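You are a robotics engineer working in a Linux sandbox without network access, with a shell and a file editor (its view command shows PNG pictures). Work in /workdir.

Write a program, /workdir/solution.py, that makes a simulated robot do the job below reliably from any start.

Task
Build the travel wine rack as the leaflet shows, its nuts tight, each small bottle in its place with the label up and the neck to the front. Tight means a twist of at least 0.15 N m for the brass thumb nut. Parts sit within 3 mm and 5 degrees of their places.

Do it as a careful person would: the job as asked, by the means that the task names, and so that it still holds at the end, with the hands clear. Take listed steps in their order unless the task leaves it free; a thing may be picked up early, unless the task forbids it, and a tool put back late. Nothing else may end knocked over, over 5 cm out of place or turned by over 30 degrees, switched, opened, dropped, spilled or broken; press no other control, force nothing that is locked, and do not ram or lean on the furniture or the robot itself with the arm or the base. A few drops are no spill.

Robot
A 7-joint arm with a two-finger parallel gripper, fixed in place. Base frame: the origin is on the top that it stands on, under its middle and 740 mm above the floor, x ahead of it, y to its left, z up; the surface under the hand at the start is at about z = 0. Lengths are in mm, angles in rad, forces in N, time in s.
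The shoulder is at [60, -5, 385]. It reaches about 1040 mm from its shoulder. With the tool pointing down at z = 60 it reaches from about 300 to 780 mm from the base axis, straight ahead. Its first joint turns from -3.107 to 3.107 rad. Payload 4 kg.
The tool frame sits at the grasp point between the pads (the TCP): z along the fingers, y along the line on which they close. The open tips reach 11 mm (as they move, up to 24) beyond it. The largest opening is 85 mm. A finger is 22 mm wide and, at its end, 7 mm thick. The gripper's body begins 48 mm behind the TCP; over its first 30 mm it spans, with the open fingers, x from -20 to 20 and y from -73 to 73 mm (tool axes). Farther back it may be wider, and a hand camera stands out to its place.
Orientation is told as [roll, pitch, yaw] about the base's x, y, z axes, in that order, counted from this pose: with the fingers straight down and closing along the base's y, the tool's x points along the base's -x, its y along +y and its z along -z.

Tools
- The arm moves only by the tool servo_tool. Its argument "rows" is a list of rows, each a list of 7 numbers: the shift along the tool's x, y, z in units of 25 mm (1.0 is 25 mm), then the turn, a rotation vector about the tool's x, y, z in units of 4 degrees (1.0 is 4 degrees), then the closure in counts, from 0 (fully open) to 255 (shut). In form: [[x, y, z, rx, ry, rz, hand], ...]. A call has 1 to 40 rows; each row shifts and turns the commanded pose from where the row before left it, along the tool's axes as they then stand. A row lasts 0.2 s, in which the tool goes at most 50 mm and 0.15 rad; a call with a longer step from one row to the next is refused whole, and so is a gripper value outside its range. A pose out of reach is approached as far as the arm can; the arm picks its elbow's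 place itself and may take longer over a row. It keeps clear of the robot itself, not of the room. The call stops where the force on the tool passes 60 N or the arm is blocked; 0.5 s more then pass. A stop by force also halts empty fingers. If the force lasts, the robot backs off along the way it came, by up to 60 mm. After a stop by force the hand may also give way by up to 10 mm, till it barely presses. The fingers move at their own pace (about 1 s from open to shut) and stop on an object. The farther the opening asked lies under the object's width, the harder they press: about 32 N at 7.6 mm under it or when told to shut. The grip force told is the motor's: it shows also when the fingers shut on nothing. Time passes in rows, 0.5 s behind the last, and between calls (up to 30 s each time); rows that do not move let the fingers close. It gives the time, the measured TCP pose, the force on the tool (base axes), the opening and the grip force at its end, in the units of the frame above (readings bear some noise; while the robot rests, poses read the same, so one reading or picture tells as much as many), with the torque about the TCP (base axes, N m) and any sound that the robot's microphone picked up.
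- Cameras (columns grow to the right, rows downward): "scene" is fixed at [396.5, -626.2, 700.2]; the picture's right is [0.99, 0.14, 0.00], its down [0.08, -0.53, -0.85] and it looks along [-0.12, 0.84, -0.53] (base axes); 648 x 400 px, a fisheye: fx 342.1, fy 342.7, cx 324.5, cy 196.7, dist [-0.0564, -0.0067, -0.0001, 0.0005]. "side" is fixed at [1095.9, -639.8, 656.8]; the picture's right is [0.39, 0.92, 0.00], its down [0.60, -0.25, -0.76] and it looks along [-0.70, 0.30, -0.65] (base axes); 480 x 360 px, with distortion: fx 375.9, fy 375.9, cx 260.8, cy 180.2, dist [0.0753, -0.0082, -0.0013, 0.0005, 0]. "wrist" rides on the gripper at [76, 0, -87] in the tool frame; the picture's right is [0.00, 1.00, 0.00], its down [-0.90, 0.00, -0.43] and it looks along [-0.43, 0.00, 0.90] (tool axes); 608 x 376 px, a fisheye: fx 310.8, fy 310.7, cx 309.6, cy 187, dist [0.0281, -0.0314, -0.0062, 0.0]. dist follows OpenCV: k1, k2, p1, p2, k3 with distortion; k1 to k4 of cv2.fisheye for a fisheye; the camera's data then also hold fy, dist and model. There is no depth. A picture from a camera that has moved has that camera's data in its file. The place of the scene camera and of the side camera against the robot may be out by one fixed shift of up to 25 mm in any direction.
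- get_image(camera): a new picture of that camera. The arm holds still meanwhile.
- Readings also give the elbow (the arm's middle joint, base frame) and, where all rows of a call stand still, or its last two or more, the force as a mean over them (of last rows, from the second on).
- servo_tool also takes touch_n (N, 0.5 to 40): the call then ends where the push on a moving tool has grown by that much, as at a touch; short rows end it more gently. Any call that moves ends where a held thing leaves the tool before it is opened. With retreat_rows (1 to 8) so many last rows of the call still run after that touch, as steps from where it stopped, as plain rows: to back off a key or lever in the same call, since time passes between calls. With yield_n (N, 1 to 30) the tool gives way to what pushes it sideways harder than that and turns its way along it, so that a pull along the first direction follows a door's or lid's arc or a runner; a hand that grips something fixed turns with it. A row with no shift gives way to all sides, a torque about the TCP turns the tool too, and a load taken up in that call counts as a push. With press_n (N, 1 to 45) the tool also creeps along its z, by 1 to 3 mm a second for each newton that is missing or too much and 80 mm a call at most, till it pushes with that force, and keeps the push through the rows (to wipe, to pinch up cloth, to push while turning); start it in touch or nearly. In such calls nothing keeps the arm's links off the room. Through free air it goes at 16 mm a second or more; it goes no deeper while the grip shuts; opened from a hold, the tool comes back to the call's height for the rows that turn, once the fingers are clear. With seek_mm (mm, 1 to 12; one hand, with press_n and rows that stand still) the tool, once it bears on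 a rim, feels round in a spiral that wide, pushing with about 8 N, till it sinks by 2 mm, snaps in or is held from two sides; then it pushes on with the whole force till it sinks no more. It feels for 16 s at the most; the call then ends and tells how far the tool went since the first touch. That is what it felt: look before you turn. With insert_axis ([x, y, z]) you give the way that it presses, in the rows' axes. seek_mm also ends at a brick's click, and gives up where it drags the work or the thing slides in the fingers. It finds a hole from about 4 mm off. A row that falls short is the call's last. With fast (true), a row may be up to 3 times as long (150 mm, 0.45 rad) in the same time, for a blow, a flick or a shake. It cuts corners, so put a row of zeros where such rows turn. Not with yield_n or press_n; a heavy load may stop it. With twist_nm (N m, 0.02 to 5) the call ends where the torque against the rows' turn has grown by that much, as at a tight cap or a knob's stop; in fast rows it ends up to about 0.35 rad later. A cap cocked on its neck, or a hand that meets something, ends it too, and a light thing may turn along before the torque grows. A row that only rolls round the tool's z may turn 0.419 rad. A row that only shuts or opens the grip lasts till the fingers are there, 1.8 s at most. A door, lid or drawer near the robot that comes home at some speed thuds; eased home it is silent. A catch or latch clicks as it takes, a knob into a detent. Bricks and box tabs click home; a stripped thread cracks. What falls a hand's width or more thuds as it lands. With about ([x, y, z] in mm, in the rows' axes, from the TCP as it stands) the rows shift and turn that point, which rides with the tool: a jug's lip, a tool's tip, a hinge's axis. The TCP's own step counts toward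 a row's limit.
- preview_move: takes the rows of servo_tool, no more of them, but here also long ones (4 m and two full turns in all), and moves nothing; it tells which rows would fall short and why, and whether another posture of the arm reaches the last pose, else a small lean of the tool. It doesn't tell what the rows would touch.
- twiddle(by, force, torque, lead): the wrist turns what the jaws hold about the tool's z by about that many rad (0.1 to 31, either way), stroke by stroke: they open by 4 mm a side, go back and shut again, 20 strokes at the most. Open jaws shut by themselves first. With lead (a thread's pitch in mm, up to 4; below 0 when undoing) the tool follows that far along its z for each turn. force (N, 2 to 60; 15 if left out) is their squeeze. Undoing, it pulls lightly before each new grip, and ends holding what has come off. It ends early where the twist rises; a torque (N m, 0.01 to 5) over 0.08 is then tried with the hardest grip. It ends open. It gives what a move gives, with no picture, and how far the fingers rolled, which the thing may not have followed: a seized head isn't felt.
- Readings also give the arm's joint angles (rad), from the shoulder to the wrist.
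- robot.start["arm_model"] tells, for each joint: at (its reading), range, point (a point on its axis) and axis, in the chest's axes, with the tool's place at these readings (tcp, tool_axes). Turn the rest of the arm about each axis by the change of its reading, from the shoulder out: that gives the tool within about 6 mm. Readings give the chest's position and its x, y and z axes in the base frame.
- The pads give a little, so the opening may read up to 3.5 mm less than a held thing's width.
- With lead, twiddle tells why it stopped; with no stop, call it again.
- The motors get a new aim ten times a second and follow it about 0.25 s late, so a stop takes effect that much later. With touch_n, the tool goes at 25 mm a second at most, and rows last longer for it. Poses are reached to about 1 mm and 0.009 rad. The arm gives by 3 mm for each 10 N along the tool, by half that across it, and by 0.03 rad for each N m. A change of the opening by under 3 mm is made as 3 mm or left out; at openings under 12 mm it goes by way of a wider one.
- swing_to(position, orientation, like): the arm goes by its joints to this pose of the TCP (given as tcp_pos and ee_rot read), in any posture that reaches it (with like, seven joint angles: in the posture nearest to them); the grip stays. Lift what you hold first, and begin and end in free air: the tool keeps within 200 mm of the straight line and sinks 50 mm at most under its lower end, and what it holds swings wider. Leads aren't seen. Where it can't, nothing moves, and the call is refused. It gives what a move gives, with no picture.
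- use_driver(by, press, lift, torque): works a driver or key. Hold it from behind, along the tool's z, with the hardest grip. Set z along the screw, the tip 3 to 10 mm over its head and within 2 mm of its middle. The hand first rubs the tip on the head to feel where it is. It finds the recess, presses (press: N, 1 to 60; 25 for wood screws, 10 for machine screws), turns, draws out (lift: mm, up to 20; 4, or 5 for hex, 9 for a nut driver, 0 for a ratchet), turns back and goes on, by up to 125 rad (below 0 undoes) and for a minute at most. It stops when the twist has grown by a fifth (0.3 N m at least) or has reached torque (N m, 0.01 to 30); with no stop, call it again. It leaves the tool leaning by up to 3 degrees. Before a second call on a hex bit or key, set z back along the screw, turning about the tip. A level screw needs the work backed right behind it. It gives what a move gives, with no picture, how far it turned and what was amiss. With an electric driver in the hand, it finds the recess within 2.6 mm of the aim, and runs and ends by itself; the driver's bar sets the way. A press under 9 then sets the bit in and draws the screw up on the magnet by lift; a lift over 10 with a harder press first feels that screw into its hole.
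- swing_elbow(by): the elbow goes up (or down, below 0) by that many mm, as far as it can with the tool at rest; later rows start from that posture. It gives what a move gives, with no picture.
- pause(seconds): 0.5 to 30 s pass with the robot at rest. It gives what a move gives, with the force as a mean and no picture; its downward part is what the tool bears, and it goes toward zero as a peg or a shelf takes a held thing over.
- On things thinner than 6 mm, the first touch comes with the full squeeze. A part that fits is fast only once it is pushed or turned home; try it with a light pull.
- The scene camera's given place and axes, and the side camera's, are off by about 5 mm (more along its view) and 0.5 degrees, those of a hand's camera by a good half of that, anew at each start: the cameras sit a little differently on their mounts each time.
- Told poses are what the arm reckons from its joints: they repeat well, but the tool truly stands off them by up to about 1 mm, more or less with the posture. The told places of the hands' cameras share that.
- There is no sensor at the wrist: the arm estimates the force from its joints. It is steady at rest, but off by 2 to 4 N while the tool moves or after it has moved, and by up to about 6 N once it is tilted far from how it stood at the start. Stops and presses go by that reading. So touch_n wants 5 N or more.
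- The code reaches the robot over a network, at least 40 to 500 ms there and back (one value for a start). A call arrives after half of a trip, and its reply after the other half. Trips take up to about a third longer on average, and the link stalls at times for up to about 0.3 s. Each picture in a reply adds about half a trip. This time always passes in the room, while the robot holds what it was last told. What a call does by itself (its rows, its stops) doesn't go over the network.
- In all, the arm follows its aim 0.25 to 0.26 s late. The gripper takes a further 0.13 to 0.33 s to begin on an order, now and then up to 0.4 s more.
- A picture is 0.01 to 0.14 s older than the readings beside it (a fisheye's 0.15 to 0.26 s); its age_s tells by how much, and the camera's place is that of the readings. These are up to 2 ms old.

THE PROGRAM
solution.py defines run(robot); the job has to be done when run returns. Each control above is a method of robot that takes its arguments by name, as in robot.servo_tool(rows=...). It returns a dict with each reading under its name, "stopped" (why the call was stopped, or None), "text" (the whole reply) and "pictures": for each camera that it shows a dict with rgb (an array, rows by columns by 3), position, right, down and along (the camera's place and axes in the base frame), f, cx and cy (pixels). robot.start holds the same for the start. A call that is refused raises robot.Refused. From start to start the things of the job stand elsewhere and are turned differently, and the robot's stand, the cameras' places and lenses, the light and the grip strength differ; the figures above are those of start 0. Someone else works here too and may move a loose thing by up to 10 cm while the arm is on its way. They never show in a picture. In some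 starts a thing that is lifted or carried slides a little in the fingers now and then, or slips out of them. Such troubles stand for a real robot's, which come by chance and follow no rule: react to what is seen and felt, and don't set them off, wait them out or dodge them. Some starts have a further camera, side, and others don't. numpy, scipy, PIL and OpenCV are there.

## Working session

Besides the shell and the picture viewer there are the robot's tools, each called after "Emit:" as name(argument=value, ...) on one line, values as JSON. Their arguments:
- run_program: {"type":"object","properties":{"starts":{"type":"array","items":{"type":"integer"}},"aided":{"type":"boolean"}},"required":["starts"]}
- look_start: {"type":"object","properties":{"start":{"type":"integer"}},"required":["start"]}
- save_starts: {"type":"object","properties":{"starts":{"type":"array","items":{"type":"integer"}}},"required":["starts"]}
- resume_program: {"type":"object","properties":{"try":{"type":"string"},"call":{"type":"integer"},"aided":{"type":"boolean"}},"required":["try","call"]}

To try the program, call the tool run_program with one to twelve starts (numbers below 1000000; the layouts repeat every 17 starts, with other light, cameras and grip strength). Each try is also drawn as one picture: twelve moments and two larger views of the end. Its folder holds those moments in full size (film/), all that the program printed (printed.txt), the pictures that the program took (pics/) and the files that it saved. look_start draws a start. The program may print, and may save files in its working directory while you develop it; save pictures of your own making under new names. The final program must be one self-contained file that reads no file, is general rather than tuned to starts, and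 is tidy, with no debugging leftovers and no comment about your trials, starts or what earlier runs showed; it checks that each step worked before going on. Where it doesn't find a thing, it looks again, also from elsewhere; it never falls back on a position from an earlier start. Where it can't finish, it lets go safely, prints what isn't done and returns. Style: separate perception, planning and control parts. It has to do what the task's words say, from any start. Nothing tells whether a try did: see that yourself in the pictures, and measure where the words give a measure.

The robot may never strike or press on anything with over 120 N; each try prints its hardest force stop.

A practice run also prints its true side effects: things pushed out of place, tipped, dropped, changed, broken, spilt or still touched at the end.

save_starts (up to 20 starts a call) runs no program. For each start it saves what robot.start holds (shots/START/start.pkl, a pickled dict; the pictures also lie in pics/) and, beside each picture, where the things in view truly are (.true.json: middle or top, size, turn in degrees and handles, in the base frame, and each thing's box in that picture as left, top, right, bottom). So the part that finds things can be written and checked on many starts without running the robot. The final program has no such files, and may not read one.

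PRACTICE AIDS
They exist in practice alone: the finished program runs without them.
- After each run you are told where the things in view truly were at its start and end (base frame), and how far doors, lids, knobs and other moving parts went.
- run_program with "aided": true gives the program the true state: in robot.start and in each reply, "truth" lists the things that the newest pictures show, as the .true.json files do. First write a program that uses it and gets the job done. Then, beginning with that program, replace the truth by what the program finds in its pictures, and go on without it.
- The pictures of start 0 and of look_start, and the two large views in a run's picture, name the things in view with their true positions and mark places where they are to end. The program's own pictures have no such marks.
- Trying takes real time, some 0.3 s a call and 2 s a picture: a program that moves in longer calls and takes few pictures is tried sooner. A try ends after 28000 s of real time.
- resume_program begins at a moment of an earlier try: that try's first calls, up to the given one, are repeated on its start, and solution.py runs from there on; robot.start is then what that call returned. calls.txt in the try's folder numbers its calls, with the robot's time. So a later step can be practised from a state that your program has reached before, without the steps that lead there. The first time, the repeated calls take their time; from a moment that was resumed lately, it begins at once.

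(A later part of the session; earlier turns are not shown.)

View /workdir/v/m.png

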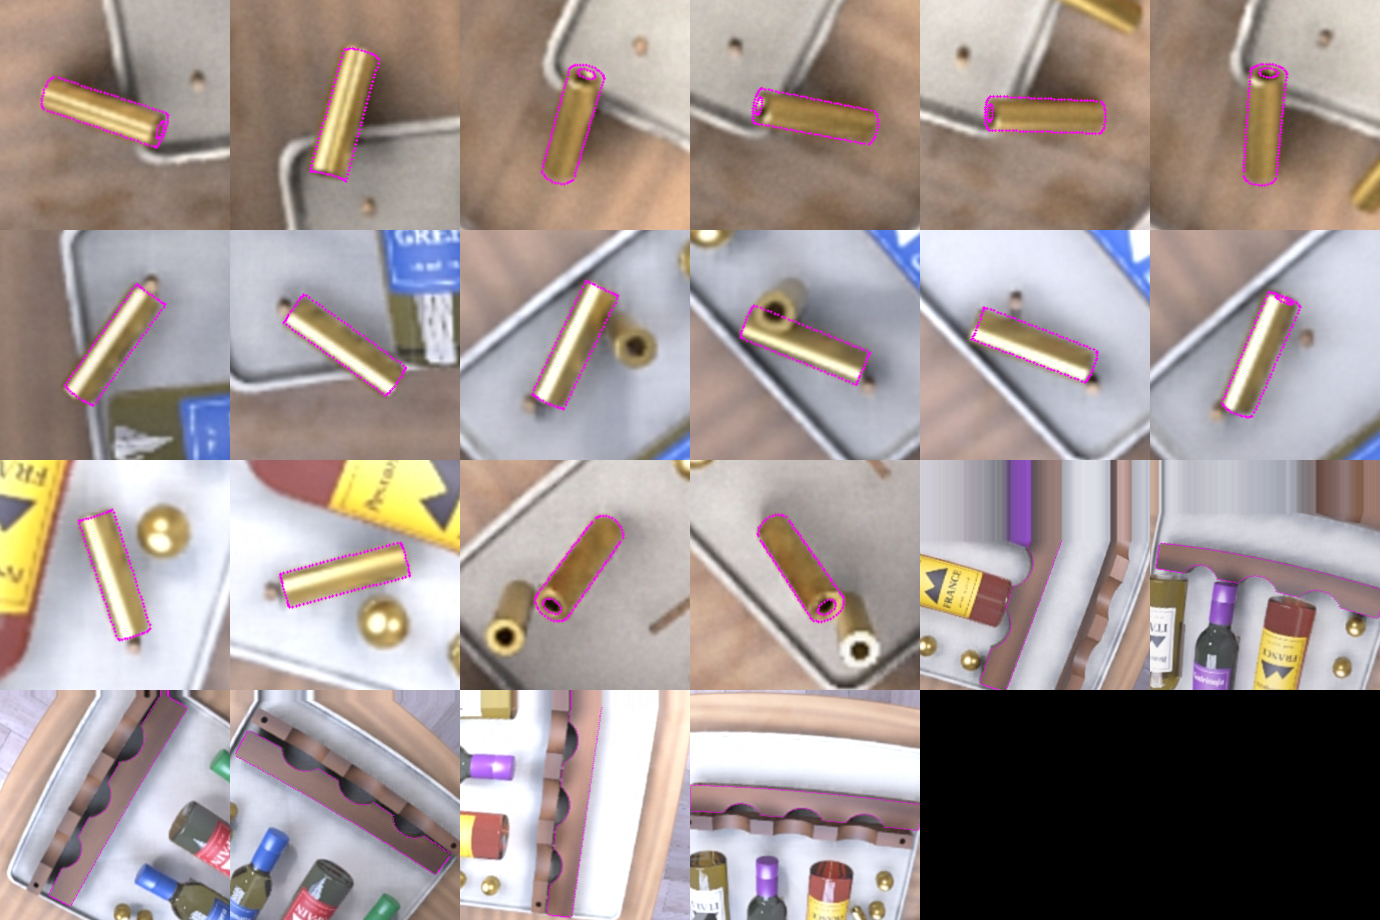

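```bash
cd /workdir && ls && wc -l src/*.py && cat src/a_head.py src/b_cam.py
```

```text
__pycache__
b.sh
dev
mont.py
pics
pr.sh
runs
shots
solution.py
src
start0
v
  175 src/a_head.py
   75 src/b_cam.py
  222 src/c_shapes.py
  131 src/d_fit.py
  146 src/f_find.py
  136 src/g_scene.py
   72 src/m_plan.py
  254 src/n_grasp.py
  116 src/p_arm.py
  129 src/q_survey.py
  283 src/r_handle.py
  115 src/s_job.py
 1854 total
"""Builds the travel wine rack: rails, bottles, spacers, rails, nuts, bottles.

The file has five parts: what is known of the parts and the hand, perception,
planning, control, and the job itself.  Lengths are in mm, angles in rad.
"""
from contextlib import suppress
from functools import lru_cache
from heapq import heappop, heappush
from itertools import groupby, product, takewhile

import cv2
import numpy as np
from scipy import ndimage
from scipy.spatial import ConvexHull
from scipy.spatial.transform import Rotation

# =============================================================================
# Knowledge: the kit, the leaflet and the hand
# =============================================================================
# The rack's frame: origin on the table under the slab's middle, x to the right
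# and y to the back as seen from the front, which bears the brass strip.
SLAB = np.array([270.0, 150.0, 16.0])
ROD_X, ROD_Y, ROD_R, ROD_TOP = 118.0, 40.0, 3.0, 136.0
STRIP_HALF = 65.0

# A rail's frame: origin under its middle, x along it.
RAIL = np.array([260.0, 16.0, 30.0])
HOLE_R = 3.3
CRADLE_PITCH, CRADLE_R, CRADLE_DEPTH = 68.0, 25.0, 12.0

# Spacers and nuts have their origin under their middle.
SPACER_R, SPACER_H, BORE_R = 7.3, 52.0, 3.7
NUT_R, NUT_H, NUT_WALL = 10.5, 22.0, 12.0
THREAD_PITCH = 1.0

# A bottle's frame: origin in its middle, x to the neck, z through the label.
BOTTLE_R, BOTTLE_HALF, CAP_R = 24.5, 95.0, 12.6
LABEL_X, LABEL_ARC = (-65.0, 10.0), 1.17
SHOULDER_X, CAP_X = 24.0, 55.0
BOTTLE_BALANCE = -20.0

# The leaflet: the heights of the tiers, and the bottles from left to right.
LOWER_Z = SLAB[2]
SPACER_Z = LOWER_Z + RAIL[2]
UPPER_Z = SPACER_Z + SPACER_H
NUT_Z = UPPER_Z + RAIL[2]
LOWER_ROW, UPPER_ROW = ("red", "white", "blue"), ("yellow", "green", "purple")
BOTTLE_Y, BOTTLE_OVER_RAIL = -37.0, RAIL[2] - CRADLE_DEPTH + BOTTLE_R

TRAY_Z = 5.0

TOOL_DOWN = np.diag([-1.0, 1.0, -1.0])
UP = np.array([0.0, 0.0, 1.0])


class Trouble(Exception):
    """A step that could not be done."""


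class Mishap(Trouble):
    """Something went wrong that another try may put right."""


def turn(vector):
    return Rotation.from_rotvec(vector).as_matrix()


def wrap(angle, period=2 * np.pi):
    return (angle + period / 2) % period - period / 2


class Pose:
    """A rigid placement.  Called on points, it carries them to the outer frame."""

    def __init__(self, p=(0, 0, 0), R=np.eye(3)):
        self.p, self.R = np.array(p, float), np.array(R, float)

    @staticmethod
    def flat(x, y, z, yaw=0.0):
        return Pose([x, y, z], turn([0, 0, yaw]))

    def __call__(self, points):
        return np.asarray(points, float) @ self.R.T + self.p

    def __matmul__(self, other):
        return Pose(self(other.p), self.R @ other.R)

    @property
    def inverse(self):
        return Pose(-self.R.T @ self.p, self.R.T)

    @property
    def yaw(self):
        return np.arctan2(self.R[1, 0], self.R[0, 0])

    def shifted(self, by):
        return Pose(self.p + by, self.R)

    def nudged(self, step):
        """This pose, shifted and turned along its own axes."""
        return self @ Pose(step[:3], turn(step[3:6]))

    def step_to(self, other):
        rel = self.inverse @ other
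        return np.concatenate([rel.p, Rotation.from_matrix(rel.R).as_rotvec()])


def box(xs, ys, zs):
    return np.array([[x, y, z] for x in xs for y in ys for z in zs], float)


def spokes(first, last, count):
    angles = np.linspace(first, last, count)
    return np.column_stack([np.cos(angles), np.sin(angles), np.zeros(count)])


def turned(*rings):
    """The corners of a body of revolution round z, from (radius, z) pairs."""
    return np.vstack([radius * spokes(0, 2 * np.pi, 17)[1:] + z * UP for radius, z in rings])


class Solid:
    """A convex body, given by its corners."""

    def __init__(self, corners):
        self.corners = corners
        faces = np.unique(ConvexHull(corners).equations.round(5), axis=0)
        self.normals, self.levels = faces[:, :3], faces[:, 3]

    def distance(self, points):
        return (self.normals @ points.T + self.levels[:, None]).max(0)

    def skin(self, spacing):
        """Points all over its surface."""
        grid = box(*(np.linspace(low, high, int((high - low) / spacing) + 2)
                     for low, high in zip(self.corners.min(0), self.corners.max(0))))
        heights = grid @ self.normals.T + self.levels
        onto = grid - heights.max(1)[:, None] * self.normals[heights.argmax(1)]
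        return onto[np.abs(heights.max(1)) < spacing / 2]

    def crosses(self, start, ends, margin):
        """Which of the lines from start to these ends come within the margin."""
        rate = (ends - start) @ self.normals.T + 1e-9
        share = (margin - self.normals @ start - self.levels) / rate
        return np.where(rate < 0, share, 0).max(1) < np.where(rate > 0, share, 1).min(1)


def tip_reach(opening):
    """How far the fingertips reach beyond the TCP at this opening."""
    return np.sqrt(57.3 ** 2 - (opening / 2 - 5.6) ** 2) - 32.9


def finger_hulls(opening):
    """The fingers and their knuckles as convex point sets in the tool frame."""
    half, tip = opening / 2, tip_reach(opening)
    hulls = []
    for side in (-1, 1):
        hulls.append(np.vstack([box((-11, 11), (side * half, side * (half + 7.5)), (tip, tip - 38)),
                                box((-8, 8), (side * (half + 13.7),), (tip - 9, tip - 38))]))
        hulls.append(np.vstack([box((-14, 14), (side * half, side * (half + 14)), (tip - 38,)),
                                box((-12, 12), (side * (half + 31),), (tip - 46,)),
                                box((-20, 20), (side * 8, side * 66), (-80,))]))
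    return hulls


def body_hulls():
    """The gripper's body and wrist, the camera, and the two boxes beside it."""
    return [turned((36, -70), (46, -100), (46, -190)), box((62, 98), (-14, 14), (-80, -135)),
            box((30, 80), (-48, 48), (-135, -190)), box((-65, -35), (-20, 20), (-95, -145))]


@lru_cache(None)
def hand_solids(opening):
    """The room that the hand takes up on the last of its way in, in the tool frame."""
    return [Solid(np.vstack([hull, hull - 30 * UP])) for hull in finger_hulls(opening) + body_hulls()]

# =============================================================================
# Perception: pictures
# =============================================================================
def told_camera(picture):
    u, _, vt = np.linalg.svd(np.array([picture[k] for k in ("right", "down", "along")], float).T)
    return Pose(picture["position"], u @ vt)


class View:
    """One picture of the wrist camera, with the tool's pose when it was taken
    and the camera's mount, which is its pose in the tool frame."""

    def __init__(self, picture, tool, opening, mount):
        self.rgb = np.ascontiguousarray(picture["rgb"][..., :3])
        self.focal = np.array([picture["f"], picture.get("fy", picture["f"])], float)
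        self.centre = np.array([picture["cx"], picture["cy"]], float)
        self.dist = np.array(picture.get("dist", [0, 0, 0, 0]), float)
        self.tool, self.opening = tool, opening
        self.remount(mount)
        r, g, b = np.moveaxis(self.rgb.astype(np.float32), 2, 0)
        self.channels = np.dstack([(r + 2 * g + b) / 4, r - g, (r + g) / 2 - b])
        self.free = self._lens_mask() & ~self.covered([tool(h) for h in finger_hulls(opening)], 4)

    def remount(self, mount):
        self.mount, self.camera = mount, self.tool @ mount

    def _stretch(self, angle):
        return 1 + sum(k * angle ** (2 * i + 2) for i, k in enumerate(self.dist))

    def project(self, points):
        q = (np.asarray(points, float) - self.camera.p) @ self.camera.R
        radius = np.maximum(np.hypot(q[..., 0], q[..., 1]), 1e-9)
        angle = np.minimum(np.arctan2(radius, q[..., 2]), 1.3)
        return self.centre + self.focal * q[..., :2] * (angle * self._stretch(angle) / radius)[..., None]

    def rays(self, pixels):
        q = (np.asarray(pixels, float) - self.centre) / self.focal
        radius = np.maximum(np.hypot(q[..., 0], q[..., 1]), 1e-9)
        angle = radius
        for _ in range(8):
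            angle = radius / self._stretch(angle)
        local = np.concatenate([q * (np.sin(angle) / radius)[..., None], np.cos(angle)[..., None]], -1)
        return local @ self.camera.R.T

    def on_level(self, pixels, z):
        rays = self.rays(pixels)
        return self.camera.p + rays * ((z - self.camera.p[2]) / rays[..., 2])[..., None]

    def _lens_mask(self):
        rows, cols = np.indices(self.rgb.shape[:2])
        mask = np.hypot(cols - self.centre[0], rows - self.centre[1]) < 0.98 * self.focal[0]
        mask[:3] = mask[-3:] = False
        mask[:, :3] = mask[:, -3:] = False
        return mask

    def covered(self, hulls, margin=2):
        """The pixels behind which these convex point sets stand."""
        mask = np.zeros(self.rgb.shape[:2], np.uint8)
        for hull in hulls:
            pixels = self.project(hull).astype(np.float32)
            cv2.fillConvexPoly(mask, np.round(cv2.convexHull(pixels)).astype(np.int32), 1)
        return cv2.dilate(mask, np.ones((2 * margin + 1,) * 2, np.uint8)) > 0

    def sample(self, image, pixels):
        flat = pixels.reshape(-1, pixels.shape[-2], 2).astype(np.float32)
        values = cv2.remap(image, flat[..., 0], flat[..., 1], cv2.INTER_LINEAR, borderMode=cv2.BORDER_REPLICATE)
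        return values.reshape(pixels.shape[:-1] + image.shape[2:])

    @staticmethod
    def inside(mask, pixels):
        col, row = np.moveaxis(np.round(pixels).astype(int), -1, 0)
        within = (col >= 0) & (col < mask.shape[1]) & (row >= 0) & (row < mask.shape[0])
        return within & mask[np.clip(row, 0, mask.shape[0] - 1), np.clip(col, 0, mask.shape[1] - 1)]
```

```bash
cd /workdir && cat src/c_shapes.py src/d_fit.py
```

```text
# =============================================================================
# Perception: the outlines that the parts show to an eye, in their own frames
# =============================================================================
ROD_FEET = box((-ROD_X, ROD_X), (-ROD_Y, ROD_Y), (0,))
LYING = Pose(R=[[0, 0, 1], [0, -1, 0], [1, 0, 0]])


class Edge:
    """A curve of a part.  `out` points away from the part, where it is a border."""

    def __init__(self, points, out=None, weight=1.0, tag=""):
        self.points, self.weight, self.tag = np.asarray(points, float), weight, tag
        self.out = np.zeros_like(self.points) + (0 if out is None else out)


def line(a, b, spacing=2.0):
    count = max(3, int(np.linalg.norm(np.subtract(b, a)) / spacing))
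    return np.linspace(a, b, count)


def grazing(eye, radius):
    """The bearing of an eye from the z axis, and half the arc it sees of a cylinder."""
    return np.arctan2(eye[1], eye[0]), np.arccos(min(1.0, radius / max(np.hypot(eye[0], eye[1]), 1e-6)))


def flanks(eye, radius, low, high, spacing=1.5, **how):
    """The two side lines of a cylinder round the z axis."""
    bearing, half = grazing(eye, radius)
    if half < 0.5:
        return []
    return [Edge(line(low * UP, high * UP, spacing) + radius * out, out, **how)
            for out in spokes(bearing - half, bearing + half, 2)]


def rim(radius, z, first=0.0, last=2 * np.pi, border=1.0, spacing=1.2, **how):
    out = spokes(first, last, max(5, int(radius * (last - first) / spacing)))
    return Edge(radius * out + z * UP, border * out, **how)


def near_rim(eye, radius, z, share=0.85, **how):
    bearing, half = grazing(eye, radius)
    return [rim(radius, z, bearing - share * half, bearing + share * half, **how)] if half > 0.5 else []


def placed(edges, pose):
    return [Edge(pose(e.points), e.out @ pose.R.T, e.weight, e.tag) for e in edges]


def rod_edges(eye, low=SLAB[2] + 3, spacing=2.0):
    bearing, _ = grazing(eye, ROD_R)
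    tip = rim(ROD_R - 0.3, ROD_TOP - 0.3, bearing + 1.8, bearing + 2 * np.pi - 1.8, spacing=0.8, tag="tip")
    return flanks(eye, ROD_R, low, ROD_TOP - 1, spacing, tag="rod") + [tip]


def stub_edges(eye):
    """What stands out of an upper rail of a rod."""
    return rod_edges(eye, NUT_Z + 0.5, 0.8) + near_rim(eye, HOLE_R, NUT_Z, spacing=0.8, tag="hole")


def base_edges(eye):
    x, y, z = SLAB * [0.5, 0.5, 1]
    edges = []
    for s in (-1, 1):
        edges.append(Edge(line([4 - x, s * y, z], [x - 4, s * y, z], 3), [0, s, 0], tag="slab"))
        edges.append(Edge(line([s * x, 4 - y, z], [s * x, y - 4, z], 3), [s, 0, 0], tag="slab"))
    for foot in ROD_FEET:
        edges += placed(rod_edges(eye - foot), Pose(foot))
    return edges


def rail_top(x):
    """The height of a rail's top along it."""
    across = np.abs(x - CRADLE_PITCH * np.clip(np.round(x / CRADLE_PITCH), -1, 1))
    hollow = np.sqrt(np.maximum(CRADLE_R ** 2 - across ** 2, 0)) - CRADLE_R + CRADLE_DEPTH
    return RAIL[2] - np.maximum(hollow, 0)


def rail_edges(eye):
    x, y, z = RAIL * [0.5, 0.5, 1]
    xs = np.linspace(2 - x, x - 2, 130)
    lip = np.sqrt(CRADLE_R ** 2 - (CRADLE_R - CRADLE_DEPTH) ** 2)
    top_seen = eye[2] - z > 0.25 * abs(eye[1])
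    edges = []
    for s in (-1, 1):
        top = np.column_stack([xs, np.full(len(xs), s * y), rail_top(xs)])
        if s * eye[1] > y + 0.05 * eye[2]:
            edges.append(Edge(top, weight=0.5, tag="ridge") if top_seen else Edge(top, UP, tag="ridge"))
            edges.append(Edge(line([2 - x, s * y, 0], [x - 2, s * y, 0]), -UP, 0.5, "foot"))
            if not top_seen:
                edges += [Edge(line([end, s * y, 2], [end, s * y, z - 2], 1), [end, 0, 0], tag="end") for end in (-x, x)]
        elif top_seen:
            edges.append(Edge(top, [0, s, 0], tag="top"))
        if top_seen:
            if s * eye[0] < x:
                edges.append(Edge(line([s * x, 1.5 - y, z], [s * x, y - 1.5, z], 1.5), [s, 0, 0], tag="end"))
            edges += placed([rim(HOLE_R, z, border=0, weight=1.5, tag="hole")], Pose([s * ROD_X, 0, 0]))
            for middle in (-CRADLE_PITCH, 0, CRADLE_PITCH):
                at = middle + s * lip
                edges.append(Edge(line([at, 1.5 - y, z], [at, y - 1.5, z], 1.5), tag="lip"))
    return edges


def tube_end(eye, radius, bore, z, facing):
    """An end of a tube round the z axis, which faces up (1) or down (-1)."""
    bearing, half = grazing(eye, radius)
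    if facing * (eye[2] - z) < 0.2 * np.hypot(eye[0], eye[1]):
        return [Edge(edge.points, facing * UP, 0.8, "foot") for edge in near_rim(eye, radius, z)]
    return [rim(radius, z, bearing + half, bearing + 2 * np.pi - half, tag="top"),
            rim(bore, z, border=0, weight=0.4, tag="bore")]


def spacer_edges(eye):
    return (flanks(eye, SPACER_R, 1.5, SPACER_H - 1.5, tag="flank")
            + tube_end(eye, SPACER_R, BORE_R, 0.2, -1) + tube_end(eye, SPACER_R, BORE_R, SPACER_H - 0.2, 1))


def nut_edges(eye):
    edges = flanks(eye, NUT_R, 1.5, NUT_WALL - 1, 1.2, tag="flank") + tube_end(eye, NUT_R, HOLE_R, 0.3, -1)
    radii = np.array([NUT_R, NUT_R, NUT_H - NUT_WALL])
    sight = (eye - NUT_WALL * UP) / radii
    distance = np.linalg.norm(sight)
    side = np.cross(sight, UP + 1e-6)
    side /= np.linalg.norm(side)
    over = np.cross(side, sight / distance)
    arc = spokes(-0.05, np.pi + 0.05, 28)
    out = arc[:, :1] * side + arc[:, 1:2] * over
    dome = sight / distance ** 2 + out * np.sqrt(1 - distance ** -2)
    return edges + [Edge(dome * radii + NUT_WALL * UP, out, tag="dome")]


def bottle_edges(eye):
    """Worked out with the bottle stood on its foot, its label towards x."""
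    eye = LYING.inverse(eye)
    bearing, half = grazing(eye, BOTTLE_R)
    edges = flanks(eye, BOTTLE_R, 4 - BOTTLE_HALF, SHOULDER_X, 3, weight=0.5, tag="body")
    edges += flanks(eye, CAP_R, CAP_X + 2, BOTTLE_HALF - 2, 2, tag="cap")
    edges += near_rim(eye, CAP_R, CAP_X, 0.7, border=0, tag="collar")
    edges += near_rim(eye, CAP_R, BOTTLE_HALF, 0.7, border=0, tag="crown")
    edges += near_rim(eye, BOTTLE_R - 0.5, -BOTTLE_HALF, 0.7, border=0, weight=0.4, spacing=2, tag="heel")
    first, last = max(0.08 - LABEL_ARC, bearing - 0.85 * half), min(LABEL_ARC - 0.08, bearing + 0.85 * half)
    if last > first + 0.2:
        edges += [rim(BOTTLE_R, at, first, last, 0, 1.5, tag="label%d" % i) for i, at in enumerate(LABEL_X)]
    for side in (-LABEL_ARC, LABEL_ARC):
        if abs(wrap(side - bearing)) < 0.8 * half:
            seam = line((LABEL_X[0] + 2) * UP, (LABEL_X[1] - 2) * UP, 3)
            edges.append(Edge(seam + BOTTLE_R * spokes(side, side, 1), tag="seam"))
    return placed(edges, LYING)


def rail_hulls():
    x, y, z = RAIL * [0.5, 0.5, 1]
    hulls = [box((-x, x), (-y, y), (0, z - CRADLE_DEPTH))]
    for low, high in ((-x, -89), (-47, -21), (21, 47), (89, x)):
        hulls.append(np.vstack([box((low, high), (-y, y), (z,)),
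                                box((max(low - 13, -x), min(high + 13, x)), (-y, y), (z - CRADLE_DEPTH,))]))
    return hulls


class Kind:
    """A kind of part: its outline, its bulk, its width in a grip, and the height
    of its origin over what it rests on."""

    def __init__(self, name, outline, hulls, width=0.0, rest=0.0):
        self.name, self.outline, self.width, self.rest = name, outline, width, rest
        self.upright, self.inside = self, Pose()
        self.solids = [Solid(hull) for hull in hulls]
        self.corners = np.vstack(hulls)
        self.cores = np.array([hull.mean(0) for hull in hulls])
        self.skin = np.vstack([solid.skin(5.0) for solid in self.solids])
        self.bounds = Solid(box(*zip(self.corners.min(0), self.corners.max(0))))

    def toppled(self, turning, rest):
        """The same thing on its side, with the origin in its middle and x along it."""
        inside = Pose(R=turning) @ Pose(-self.bounds.corners.mean(0))
        kind = Kind("fallen " + self.name, lambda eye: placed(self.outline(inside.inverse(eye)), inside),
                    [inside(solid.corners) for solid in self.solids], self.width, rest)
        kind.upright, kind.inside = self, inside
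        return kind


BASE = Kind("base", base_edges, [box((-SLAB[0] / 2, SLAB[0] / 2), (-SLAB[1] / 2, SLAB[1] / 2), (0, SLAB[2]))]
            + [turned((ROD_R, SLAB[2]), (ROD_R, ROD_TOP)) + foot for foot in ROD_FEET])
RAILS = Kind("rail", rail_edges, rail_hulls(), RAIL[1])
SPACERS = Kind("spacer", spacer_edges, [turned((SPACER_R, 0), (SPACER_R, SPACER_H))], 2 * SPACER_R)
NUTS = Kind("nut", nut_edges, [turned((NUT_R, 0), (NUT_R, NUT_WALL + 2), (4, NUT_H))], 2 * NUT_R)
BOTTLES = Kind("bottle", bottle_edges,
               [LYING(turned((BOTTLE_R, -BOTTLE_HALF), (BOTTLE_R, SHOULDER_X), (21, 37), (CAP_R, 48))),
                LYING(turned((CAP_R, 48), (CAP_R, BOTTLE_HALF)))], 2 * BOTTLE_R, BOTTLE_R)
ROUND = (SPACERS, NUTS)
FALLEN = {RAILS: RAILS.toppled(turn([-np.pi / 2, 0, 0]), RAIL[1] / 2),
          SPACERS: SPACERS.toppled(LYING.R, SPACER_R), NUTS: NUTS.toppled(LYING.R, NUT_R)}


class Part:
    """One thing on the bench."""

    def __init__(self, kind, pose, colour=None, views=()):
        self.kind, self.pose, self.colour, self.views = kind, pose, colour, views
        self.fitted, self.slack = False, kind is NUTS

    def __str__(self):
        return " ".join(filter(None, (self.colour, self.kind.name)))

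    def overlaps(self, other):
        return min(a.clearance(b.pose(b.kind.cores)) for a, b in ((self, other), (other, self))) < 3

    def clearance(self, points, enough=15.0):
        """How near these points come to the part, up to `enough`."""
        local = self.pose.inverse(points)
        local = local[self.kind.bounds.distance(local) < enough]
        return min(solid.distance(local).min(initial=enough) for solid in self.kind.solids)

    def hides(self, eye, points):
        """Which of these points the part hides from an eye."""
        sight = points - eye
        ends = self.pose.inverse(points - 4 * sight / np.linalg.norm(sight, axis=1, keepdims=True))
        eye = self.pose.inverse(eye)
        hidden = self.kind.bounds.crosses(eye, ends, 1.0)
        if hidden.any():
            hidden[hidden] = np.any([solid.crosses(eye, ends[hidden], 1.0) for solid in self.kind.solids], 0)
        return hidden

# =============================================================================
# Perception: fitting an outline to pictures
# =============================================================================
PROFILE_STEP = 0.5


class Probes:
    """Edge strength across a part's predicted outline in one picture."""

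    def __init__(self, view, edges, pose, reach, in_the_way=()):
        self.offsets = np.arange(-reach, reach + 0.01, PROFILE_STEP)
        across = np.arange(-reach - 0.5, reach + 0.51, PROFILE_STEP)
        parts = []
        every = pose(np.vstack([edge.points for edge in edges]))
        hidden = sum((other.hides(view.camera.p, every) for other in in_the_way), np.zeros(len(every))) > 0
        for edge, unseen in zip(edges, np.split(hidden, np.cumsum([len(edge.points) for edge in edges]))):
            world = pose(edge.points)
            pixels = view.project(world)
            along = np.gradient(pixels, axis=0)
            length = np.maximum(np.linalg.norm(along, axis=1), 1e-6)
            normal = along[:, ::-1] * [1, -1] / length[:, None]
            seen = ~unseen & view.inside(view.free, pixels + 2 * normal) & view.inside(view.free, pixels - 2 * normal)
            if seen.sum() < 3:
                continue
            profile = view.sample(view.channels, pixels[:, None] + across[:, None] * normal[:, None])
            slope = ndimage.uniform_filter1d(profile[:, 2:] - profile[:, :-2], 3, axis=0, mode="nearest")
            outward = np.sign(((view.project(world + 0.1 * edge.out @ pose.R.T) - pixels) * normal).sum(1))
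            weight = edge.weight * np.minimum(length / 2, 1)
            columns = (edge.points, pixels, normal, outward, weight, np.linalg.norm(slope, axis=2),
                       np.full(len(pixels), edge.tag))
            parts.append([column[seen] for column in columns])
        self.count = sum(len(part[0]) for part in parts)
        if not self.count:
            return
        (self.points, self.pixels, self.normal, self.outward, self.weight, self.strength,
         self.tags) = (np.concatenate(column) for column in zip(*parts))
        sizes = np.array([1e-2] * 3 + [1e-4] * 3)
        self.slopes = np.column_stack([
            ((view.project(pose.nudged(step)(self.points)) - self.pixels) * self.normal).sum(1) / size
            for step, size in zip(np.diag(sizes), sizes)] + [self.outward])
        seen = view.camera.inverse @ pose
        shifts = self.slopes[:, :3] @ seen.R.T
        turns = self.slopes[:, 3:6] @ seen.R.T + np.cross(seen.p, shifts)
        self.slopes = np.hstack([self.slopes, -shifts, -turns])

    def support(self, steps):
        """How well the picture bears out the outline after each of these steps."""
        index = np.round((steps @ self.slopes[:, :6].T - self.offsets[0]) / PROFILE_STEP).astype(int)
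        level = self.strength / (self.strength + 8.0)
        level = np.pad(level - level.mean(1, keepdims=True), ((0, 0), (1, 1)))
        return level[np.arange(self.count), np.clip(index + 1, 0, level.shape[1] - 1)] @ self.weight

    def peaks(self, spread):
        """The offset and the strength of the likeliest edge on each probe."""
        s = self.strength
        is_peak = (s[:, 1:-1] >= s[:, :-2]) & (s[:, 1:-1] > s[:, 2:])
        merit = is_peak * s[:, 1:-1] * np.exp(-0.5 * (self.offsets[1:-1] / spread) ** 2)
        best, rows = merit.argmax(1) + 1, np.arange(self.count)
        a, b, c = s[rows, best - 1], s[rows, best], s[rows, best + 1]
        fine = np.clip(0.5 * (a - c) / np.minimum(a - 2 * b + c, -1e-6), -0.5, 0.5)
        return self.offsets[best] + PROFILE_STEP * fine, b * (merit.max(1) > 0)


class Fit:
    """A pose, the share of the outline that was found there, and in how many views."""

    def __init__(self, pose, quality=0.0, views=0, doubt=np.full(6, np.inf), shares=None):
        self.pose, self.quality, self.views, self.doubt, self.shares = pose, quality, views, doubt, shares or {}


def fit_outline(shape, views, pose, slack, search=None, in_the_way=(), mount_slack=np.zeros(6)):
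    """Fits a part's pose to the edges in some pictures.

    shape(eye) gives its outline, `slack` how far each of its six coordinates is
    trusted, and `search` how far to try each of them first.  The outline may look
    a little too wide or too narrow all round.  With `mount_slack`, the camera's
    mount is fitted too, and the views take the new one.
    """
    def probe(at, reach):
        found = [Probes(view, shape(at.inverse(view.camera.p)), at, reach, in_the_way) for view in views]
        return [probes for probes in found if probes.count]

    if search is not None:
        pose = search_outline(probe, pose, np.asarray(search, float))
    prior, prior_mount, bloom = pose, views[0].mount, 0.0
    firmness = 1 / np.maximum(np.hstack([slack, 0.5, mount_slack]), 1e-6) ** 2
    for spread in (9.0, 7.0, 5.0, 3.0) * bool(np.any(mount_slack)) + (2.0, 1.5, 1.2, 1.0, 1.0):
        probes = probe(pose, max(4.0, 2 * spread))
        if not probes:
            return Fit(pose)
        offset, strength = np.concatenate([p.peaks(spread + 0.5) for p in probes], axis=1)
        slopes = np.concatenate([p.slopes for p in probes])
        weight = np.concatenate([p.weight for p in probes])
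        home = np.hstack([pose.step_to(prior), 0, views[0].mount.step_to(prior_mount)])
        step = bloom * np.eye(13)[6]
        for _ in range(4):
            miss = offset - slopes @ step
            trust = weight * strength ** 2 / (strength ** 2 + 36) / (1 + (2 * miss / spread) ** 2) ** 2
            normal = (slopes.T * trust) @ slopes + np.diag(firmness)
            step = np.linalg.solve(normal, (slopes.T * trust) @ offset + firmness * home)
        pose, bloom = pose.nudged(step), step[6]
        if np.any(mount_slack):
            for view in views:
                view.remount(view.mount.nudged(step[7:]))
    found = (np.abs(miss) < 0.9) & (strength > 3)
    tags = np.concatenate([p.tags for p in probes])
    shares = {tag: found[tags == tag].mean() for tag in set(tags)}
    return Fit(pose, found @ weight / max(weight.sum(), 15), len(probes), np.sqrt(np.diag(np.linalg.inv(normal)))[:6], shares)


def search_outline(probe, pose, search):
    """The best of a grid of poses round a guess, coarsely and then finely."""
    for _ in range(2):
        probes = probe(pose, 1.0)
        if not probes:
            break
        rates = np.percentile(np.abs(np.concatenate([p.slopes[:, :6] for p in probes])), 90, axis=0)
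        spans = search * rates
        grain = max(1.0, (np.prod(2 * spans[spans > 0.5] + 1) / 4000) ** (1 / max(1, (spans > 0.5).sum())))
        counts = np.round(spans / grain).astype(int)
        axes = [np.linspace(-s, s, 2 * n + 1) if n else [0.0] for s, n in zip(search, counts)]
        steps = np.stack(np.meshgrid(*axes), -1).reshape(-1, 6)
        support = 0
        for p in probe(pose, np.ceil(min(45, np.linalg.norm(spans) + 3))):
            p.strength = ndimage.maximum_filter1d(p.strength, 2 * int(grain - 0.01) + 1, axis=1)
            support = support + p.support(steps)
        pose = pose.nudged(steps[np.argmax(support)])
        search = np.minimum(search, (grain + 1.5) / np.maximum(rates, 1e-6))
    return pose
```

```bash
cd /workdir && cat src/f_find.py src/g_scene.py
```

```text
# =============================================================================
# Perception: finding parts
# =============================================================================
# A colour's tint is (log red/green, log green/blue).
TINTS = {"red": (0.65, -0.10), "blue": (-0.26, -0.45), "green": (-0.48, 0.24),
         "yellow": (0.05, 0.40), "purple": (0.30, -0.50), "brass": (0.11, 0.38), "walnut": (0.21, 0.10)}


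def likeness(view, colour):
    """How much each pixel has of a colour, from 0 to about 1."""
    red, green, blue = np.moveaxis(np.log(view.rgb + np.float32(12)), 2, 0)
    tint, light = red - green + 1j * (green - blue), (red + green + blue) / 3
    if colour == "walnut":
        return 0.5 * (5.3 - np.maximum(light, 4.7)) - np.abs(tint - complex(*TINTS[colour])).astype(np.float32)
    if colour == "white":
        return np.clip((light - 4.9) / 0.5 - np.abs(tint) / 0.2, 0, 1)
    tint = tint / complex(*TINTS[colour])
    return np.clip(1.6 * (tint.real - 1.5 * np.abs(tint.imag)), 0, 1).astype(np.float32)


class Ground:
    """A square grid on the bench, on which several pictures are laid together."""

    def __init__(self, views, centre, half, grain):
        self.views, self.grain, self.rim = views, grain, int(170 / grain)
        steps = grain * np.arange(-int(half / grain) - self.rim, int(half / grain) + self.rim + 1)
        self.xy = np.dstack(np.meshgrid(centre[0] + steps, centre[1] + steps))
        self.size = len(steps) - 2 * self.rim
        self.layout = lru_cache(None)(self._layout)

    def _layout(self, view, z):
        points = np.dstack([self.xy, np.full(self.xy.shape[:2], z)])
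        pixels, sight = view.project(points), view.camera.p - points
        seen = ndimage.minimum_filter(view.inside(view.free, pixels), 3)
        return pixels, seen * np.maximum(sight[..., 2] / np.linalg.norm(sight, axis=2) - 0.35, 0) ** 2

    def mean(self, z, layer):
        """The mean of layer(view, pixels) over the pictures that see a cell of this level."""
        total, weights = 0.0, 1e-6
        for view in self.views:
            pixels, weight = self.layout(view, z)
            total, weights = total + layer(view, pixels) * weight, weights + weight
        return total / weights

    def colour(self, z, colour, blur):
        field = self.mean(z, lambda view, pixels: view.sample(likeness(view, colour), pixels))
        return ndimage.gaussian_filter(field.astype(np.float32), blur / self.grain)

    def edges(self, z):
        """Edges on this level as complex numbers, with twice the angle of their normal."""
        def oriented(view, pixels):
            flat = cv2.GaussianBlur(view.sample(view.channels, pixels), (0, 0), 0.7)
            slope = (np.gradient(flat, axis=1) + 1j * np.gradient(flat, axis=0)) ** 2
            return slope.sum(2) / (np.abs(slope).sum(2) + 6.0 ** 2)
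        field = self.mean(z, oriented).astype(np.complex64)
        return ndimage.gaussian_filter(field, 0.8) - ndimage.gaussian_filter(field, 5.0)

    def at(self, field, yaw, xs, ys):
        """For a part turned like this on each cell, the field at some of its points."""
        cells = np.round(Pose.flat(0, 0, 0, yaw)(box(xs, ys, (0,))) / self.grain).astype(int) + self.rim
        stack = np.stack([field[row:row + self.size, col:col + self.size] for col, row, _ in cells])
        return stack.reshape(len(xs), len(ys), self.size, self.size)

    def best(self, score, yaws, count):
        """The poses at which score(yaw) peaks, the best first."""
        top, turn_at = np.full((self.size,) * 2, -np.inf), np.zeros((self.size,) * 2)
        for yaw in yaws:
            value = score(yaw)
            turn_at[value > top] = yaw
            top = np.maximum(top, value)
        cells = np.argwhere((top >= ndimage.maximum_filter(top, int(24 / self.grain) | 1)) & (top > 0.05))
        cells = sorted(map(tuple, cells), key=lambda cell: -top[cell])[:count]
        return [(top[cell], Pose.flat(*self.xy[self.rim + cell[0], self.rim + cell[1]], 0, turn_at[cell])) for cell in cells]

    def slabs(self, count):
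        field, (x, y) = self.edges(SLAB[2]), SLAB[:2] / 2

        def score(yaw):
            long = self.at(field, yaw, np.linspace(10 - x, x - 10, 9), (-y, y)).mean((0, 1))
            short = self.at(field, yaw, (-x, x), np.linspace(10 - y, y - 10, 5)).mean((0, 1))
            return ((short - long) * np.exp(-2j * yaw)).real / 2
        return self.best(score, np.arange(0, np.pi, 0.03), count)

    def rails(self, count):
        field = self.colour(TRAY_Z + 17, "walnut", 2)

        def score(yaw):
            bar = self.at(field, yaw, np.linspace(-124, 124, 9), (-26, -19, -4, 4, 19, 26))
            middle = bar[:, 2:4].min(1)
            sides = middle - np.maximum(bar[:, :2].min(1), bar[:, 4:].min(1))
            ends = middle[[0, -1]] - self.at(field, yaw, (-142, 142), (0,))[:, 0]
            return np.tanh(np.vstack([sides, ends]) / 0.15).mean(0)
        return self.best(score, np.arange(0, np.pi, 0.035), count)

    def bottles(self, colour, count):
        field = self.colour(TRAY_Z + BOTTLE_R + 10, colour, 3)

        def score(yaw):
            cap = self.at(field, yaw, (62, 88), (0,)).mean((0, 1))
            label = self.at(field, yaw, (-58, -28, 3), (-15, 15)).mean((0, 1))
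            glass = self.at(field, yaw, (-76, 20, 32), (-12, 12)).mean((0, 1))
            return (cap + label + 2 * np.minimum(cap, label)) / 4 - glass
        return self.best(score, np.arange(0, 2 * np.pi, 0.07), count)

    def brass(self, heights, count):
        field = sum(self.colour(TRAY_Z + z, "brass", 3) for z in heights) / len(heights)
        ring = np.mean([self.at(field, yaw, (-20, 20), (0,)).mean((0, 1)) for yaw in np.arange(4) * np.pi / 4], 0)
        return self.best(lambda yaw: self.at(field, yaw, (0,), (0,))[0, 0] - ring, [0.0], count)

    def fallen(self, kind, count):
        colour, within, around, stances = FALLS[kind]
        level = lru_cache(None)(lambda z: self.colour(z, colour, 2))
        yaws = [0.0] if kind is NUTS else np.arange(0, 2 * np.pi, 4 / np.abs(within).max())

        def mean(points, yaw):
            return sum(self.at(level(6 * round(z / 6)), yaw, (x,), (y,))[0, 0] for x, y, z in points) / len(points)
        found = [(score, pose @ stance) for stance in stances
                 for score, pose in self.best(lambda yaw: mean(stance(within), yaw) - mean(stance(around), yaw), yaws, count)]
        return sorted(found, key=lambda guess: -guess[0])


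def tilted(degrees, z, about=1):
    return Pose(z * UP, turn(-np.radians(degrees) * np.eye(3)[about]))


# For each kind: its colour, points in it and points round it when it has fallen, and the ways in which it may lie.
FALLS = {SPACERS: ("brass", box(np.linspace(-21, 21, 5), (-3, 3), (0,)),
                   np.vstack([box((-18, 0, 18), (-14, 14), (0,)), box((-34, 34), (-3, 3), (0,))]),
                   [tilted(0, 10), tilted(15, 17), tilted(35, 26), tilted(60, 34)]),
         NUTS: ("brass", box((-5, 5), (-5, 5), (0,)), 18 * spokes(0, 2 * np.pi, 9)[1:], [tilted(0, 14)]),
         RAILS: ("walnut", np.vstack([box((-120, -102, -34, 34, 102, 120), (-9, 9), (6,)), box((-68, 0, 68), (-9,), (6,))]),
                 np.vstack([box((-110, -34, 34, 110), (-26,), (0,)), box((-68, 0, 68), (9, 13), (6,)), box((-140, 140), (0,), (0,))]),
                 [tilted(0, 13, 0), tilted(-25, 22, 0), tilted(-50, 24, 0)])}


def strip_evidence(view, base):
    """How plainly the long side that faces this view shows both ends of the strip."""
    side = np.sign(base.inverse(view.camera.p)[1])
    xs = np.outer((-1, 1), STRIP_HALF + np.array([-9, -7, -5, -3, 3, 5, 7, 9])).ravel()
    pixels = view.project(base(box(xs, (side * SLAB[1] / 2,), np.arange(0, SLAB[2]))))
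    if not view.inside(view.free, pixels).all():
        return np.nan
    face = view.sample(np.log(view.rgb + np.float32(12)), pixels).reshape(2, 2, 4, -1).mean(2)
    steps = face[:, 0] - face[:, 1]
    return np.sqrt(max(np.mean(steps[0] * steps[1]), 0.0))


# =============================================================================
# Perception: what is where
# =============================================================================
LYING_SLACK = np.array([4.0, 4.0, 0.7, 1e-4, 1e-4, 0.03])
ROUND_SLACK = np.array([4.0, 4.0, 0.7, 1e-4, 1e-4, 0.0])
BASE_SLACK = np.array([3.0, 3.0, 0.5, 1e-3, 1e-3, 0.02])
MOUNT_SLACK = np.array([4.0, 4.0, 6.0, 0.008, 0.008, 0.008])
HOLD_SLACK = {RAILS: [2.0, 0.6, 1.0, 0.003, 0.02, 0.006], BOTTLES: [2.0, 0.5, 1.0, 0.0, 0.02, 0.006],
              SPACERS: [0.0, 0.5, 2.0, 0.004, 0.01, 0.0], NUTS: [0.0, 0.5, 2.0, 0.0, 0.0, 0.0]}
IN_SIGHT = 0.5
SURE = {BASE: 0.75, RAILS: 0.8, BOTTLES: 0.62, SPACERS: 0.72, NUTS: 0.72}
KIT = [(BOTTLES, colour) for colour in LOWER_ROW + UPPER_ROW] + 4 * [(RAILS, None), (SPACERS, None), (NUTS, None)]


class Scene:
    """What the robot believes to be on the bench and in its hand."""

    def __init__(self):
        self.base, self.parts, self.beds, self.bench = None, [], [], None
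        self.held, self.hold = None, None

    def others(self, *but):
        return [part for part in self.parts + [self.base] if part is not None and part not in but]

    def loose(self, kind):
        return [part for part in self.parts if part.kind is kind and not part.fitted]

    def missing(self):
        wanted = list(KIT)
        for part in self.parts:
            wanted.remove((part.kind.upright, part.colour))
        return wanted

    def fit(self, part, views, slack, search=None):
        if self.held:
            self.held.pose = views[-1].tool @ self.hold
        return fit_outline(part.kind.outline, views, part.pose, slack, search, self.others(part))

    def move_base(self, pose):
        shift = pose @ self.base.pose.inverse
        for part in self.parts:
            if part.fitted:
                part.pose = shift @ part.pose
        self.base.pose = pose

    def calibrate(self, views, pose):
        """Fits the base and the camera's mount together to views from all sides."""
        fit = fit_outline(base_edges, views, pose, [8, 8, 0.3, 0.001, 0.001, 0.05], mount_slack=MOUNT_SLACK)
        if fit.quality > SURE[BASE]:
            self.base = Part(BASE, fit.pose)
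        return fit.quality > SURE[BASE]

    def find_base(self, views, centre):
        mount = views[0].mount
        for _, pose in Ground(views, centre, 600, 4.0).slabs(3):
            if self.calibrate(views, pose):
                return True
            for view in views:
                view.remount(mount)
        return False

    def find_base_again(self, views):
        before = self.base.pose
        guesses = [Pose.flat(*pose.p, before.yaw + wrap(pose.yaw - before.yaw, np.pi))
                   for _, pose in Ground(views, before.p, 130, 2.5).slabs(5)]
        for guess in [before] + [pose for pose in guesses if abs(wrap(pose.yaw - before.yaw)) < 1.0]:
            self.move_base(guess)
            fit = self.fit(self.base, views, BASE_SLACK, [10, 10, 0, 0, 0, 0.05])
            if fit.quality > SURE[BASE]:
                self.move_base(fit.pose)
                return True
        self.move_base(before)
        return False

    def rod_offset(self, view, place):
        """How far the stub of the rod at a place is seen from where the base has it."""
        foot = self.base.pose @ Pose([place.p[0], place.p[1], 0])
        fit = fit_outline(stub_edges, [view], foot, [3, 3, 0, 0, 0, 0], [4, 4, 0, 0, 0, 0], [self.held])
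        return foot.inverse(fit.pose.p) * (fit.quality > IN_SIGHT)

    def inspect(self, parts, views):
        """Checks fitted parts.  Those that sit awry count as loose, those not seen as missing."""
        for part in parts:
            slack = [3, 3, 1.5, 0.1 * (part.kind is BOTTLES), 0.003, 0.02 * (part.kind not in ROUND)]
            fit = self.fit(part, views, slack, [4, 4, 0, 0, 0, 0])
            error = np.abs(part.pose.step_to(fit.pose))
            if fit.quality < IN_SIGHT:
                self.parts.remove(part)
            elif part.kind is BOTTLES and (np.hypot(*error[:2]) > 2.3 or error[3:].max() > np.radians(4.5)):
                part.pose, part.fitted = Pose([*fit.pose.p[:2], part.pose.p[2]], fit.pose.R), False

    def find_parts(self, views, centre, half, kinds=(BOTTLES, RAILS, SPACERS, NUTS)):
        """Adds those of the missing parts that these views show round a place."""
        ground = Ground(views, centre, half, max(2.0, half / 160))
        for kind, colour in dict.fromkeys(self.missing()):
            if kind not in kinds:
                continue
            if kind is BOTTLES:
                guesses = ground.bottles(colour, 2)
            else:
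                guesses = ground.rails(8) if kind is RAILS else ground.brass((11,) if kind is NUTS else (11, 42), 14)
            fits = [self._try_guess(kind, pose, views) for score, pose in guesses if score > 0.4]
            for fit in sorted(fits, key=lambda fit: -fit.quality):
                part = Part(kind, fit.pose, colour, views)
                if fit.quality > SURE[kind] and (kind, colour) in self.missing() and not self._crowded(part):
                    self.parts.append(part)

    def _crowded(self, part):
        return any(part.overlaps(other) for other in self.others(self.held))

    def _try_guess(self, kind, pose, views):
        part = Part(kind, pose.shifted((TRAY_Z - 1.5 + kind.rest) * UP))
        if self._crowded(part):
            return Fit(pose)
        search = [6, 6, 0, 0, 0, 0] if kind in ROUND else [10, 6, 0, 0, 0, 0.08 if kind is BOTTLES else 0.04]
        fit = self.fit(part, views, [6, 6, 3, 1e-4, 1e-4, 0 if kind in ROUND else 0.06], search)
        fit.pose.p[2] = kind.rest + (TRAY_Z if fit.pose.p[2] - kind.rest > TRAY_Z / 2 else 0.0)
        return fit if fit.views > 1 or kind not in ROUND else Fit(pose)


def clutter(part):
    """Gives a function that rates a tool pose by the edges, such as a tray's rim,
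    that lie where its fingertips would come down beside a round part."""
    tips = box(np.arange(-12, 13, 3), np.outer((-1, 1), part.kind.width / 2 + np.arange(6, 19, 2)).ravel(), (0,))
    yaws = np.arange(12) * np.pi / 12
    found = [[1e-4] for _ in yaws]
    for view in part.views if part.kind is NUTS else ():
        slope = np.hypot(*np.gradient(np.log(view.channels[..., 0] + 12)))
        for yaw, values in zip(yaws, found):
            points = Pose.flat(*(part.pose.p + 4 * UP), yaw)(tips)
            pixels = view.project(points)
            values.extend(view.sample(slope, pixels)[view.inside(view.free, pixels) & ~part.hides(view.camera.p, points)])
    levels = np.array([np.sqrt(np.mean(np.square(values))) for values in found])
    return lambda tool: 0.5 * np.interp(lean_and_yaw(tool)[1], yaws, levels / levels.min() - 1, period=np.pi)
```

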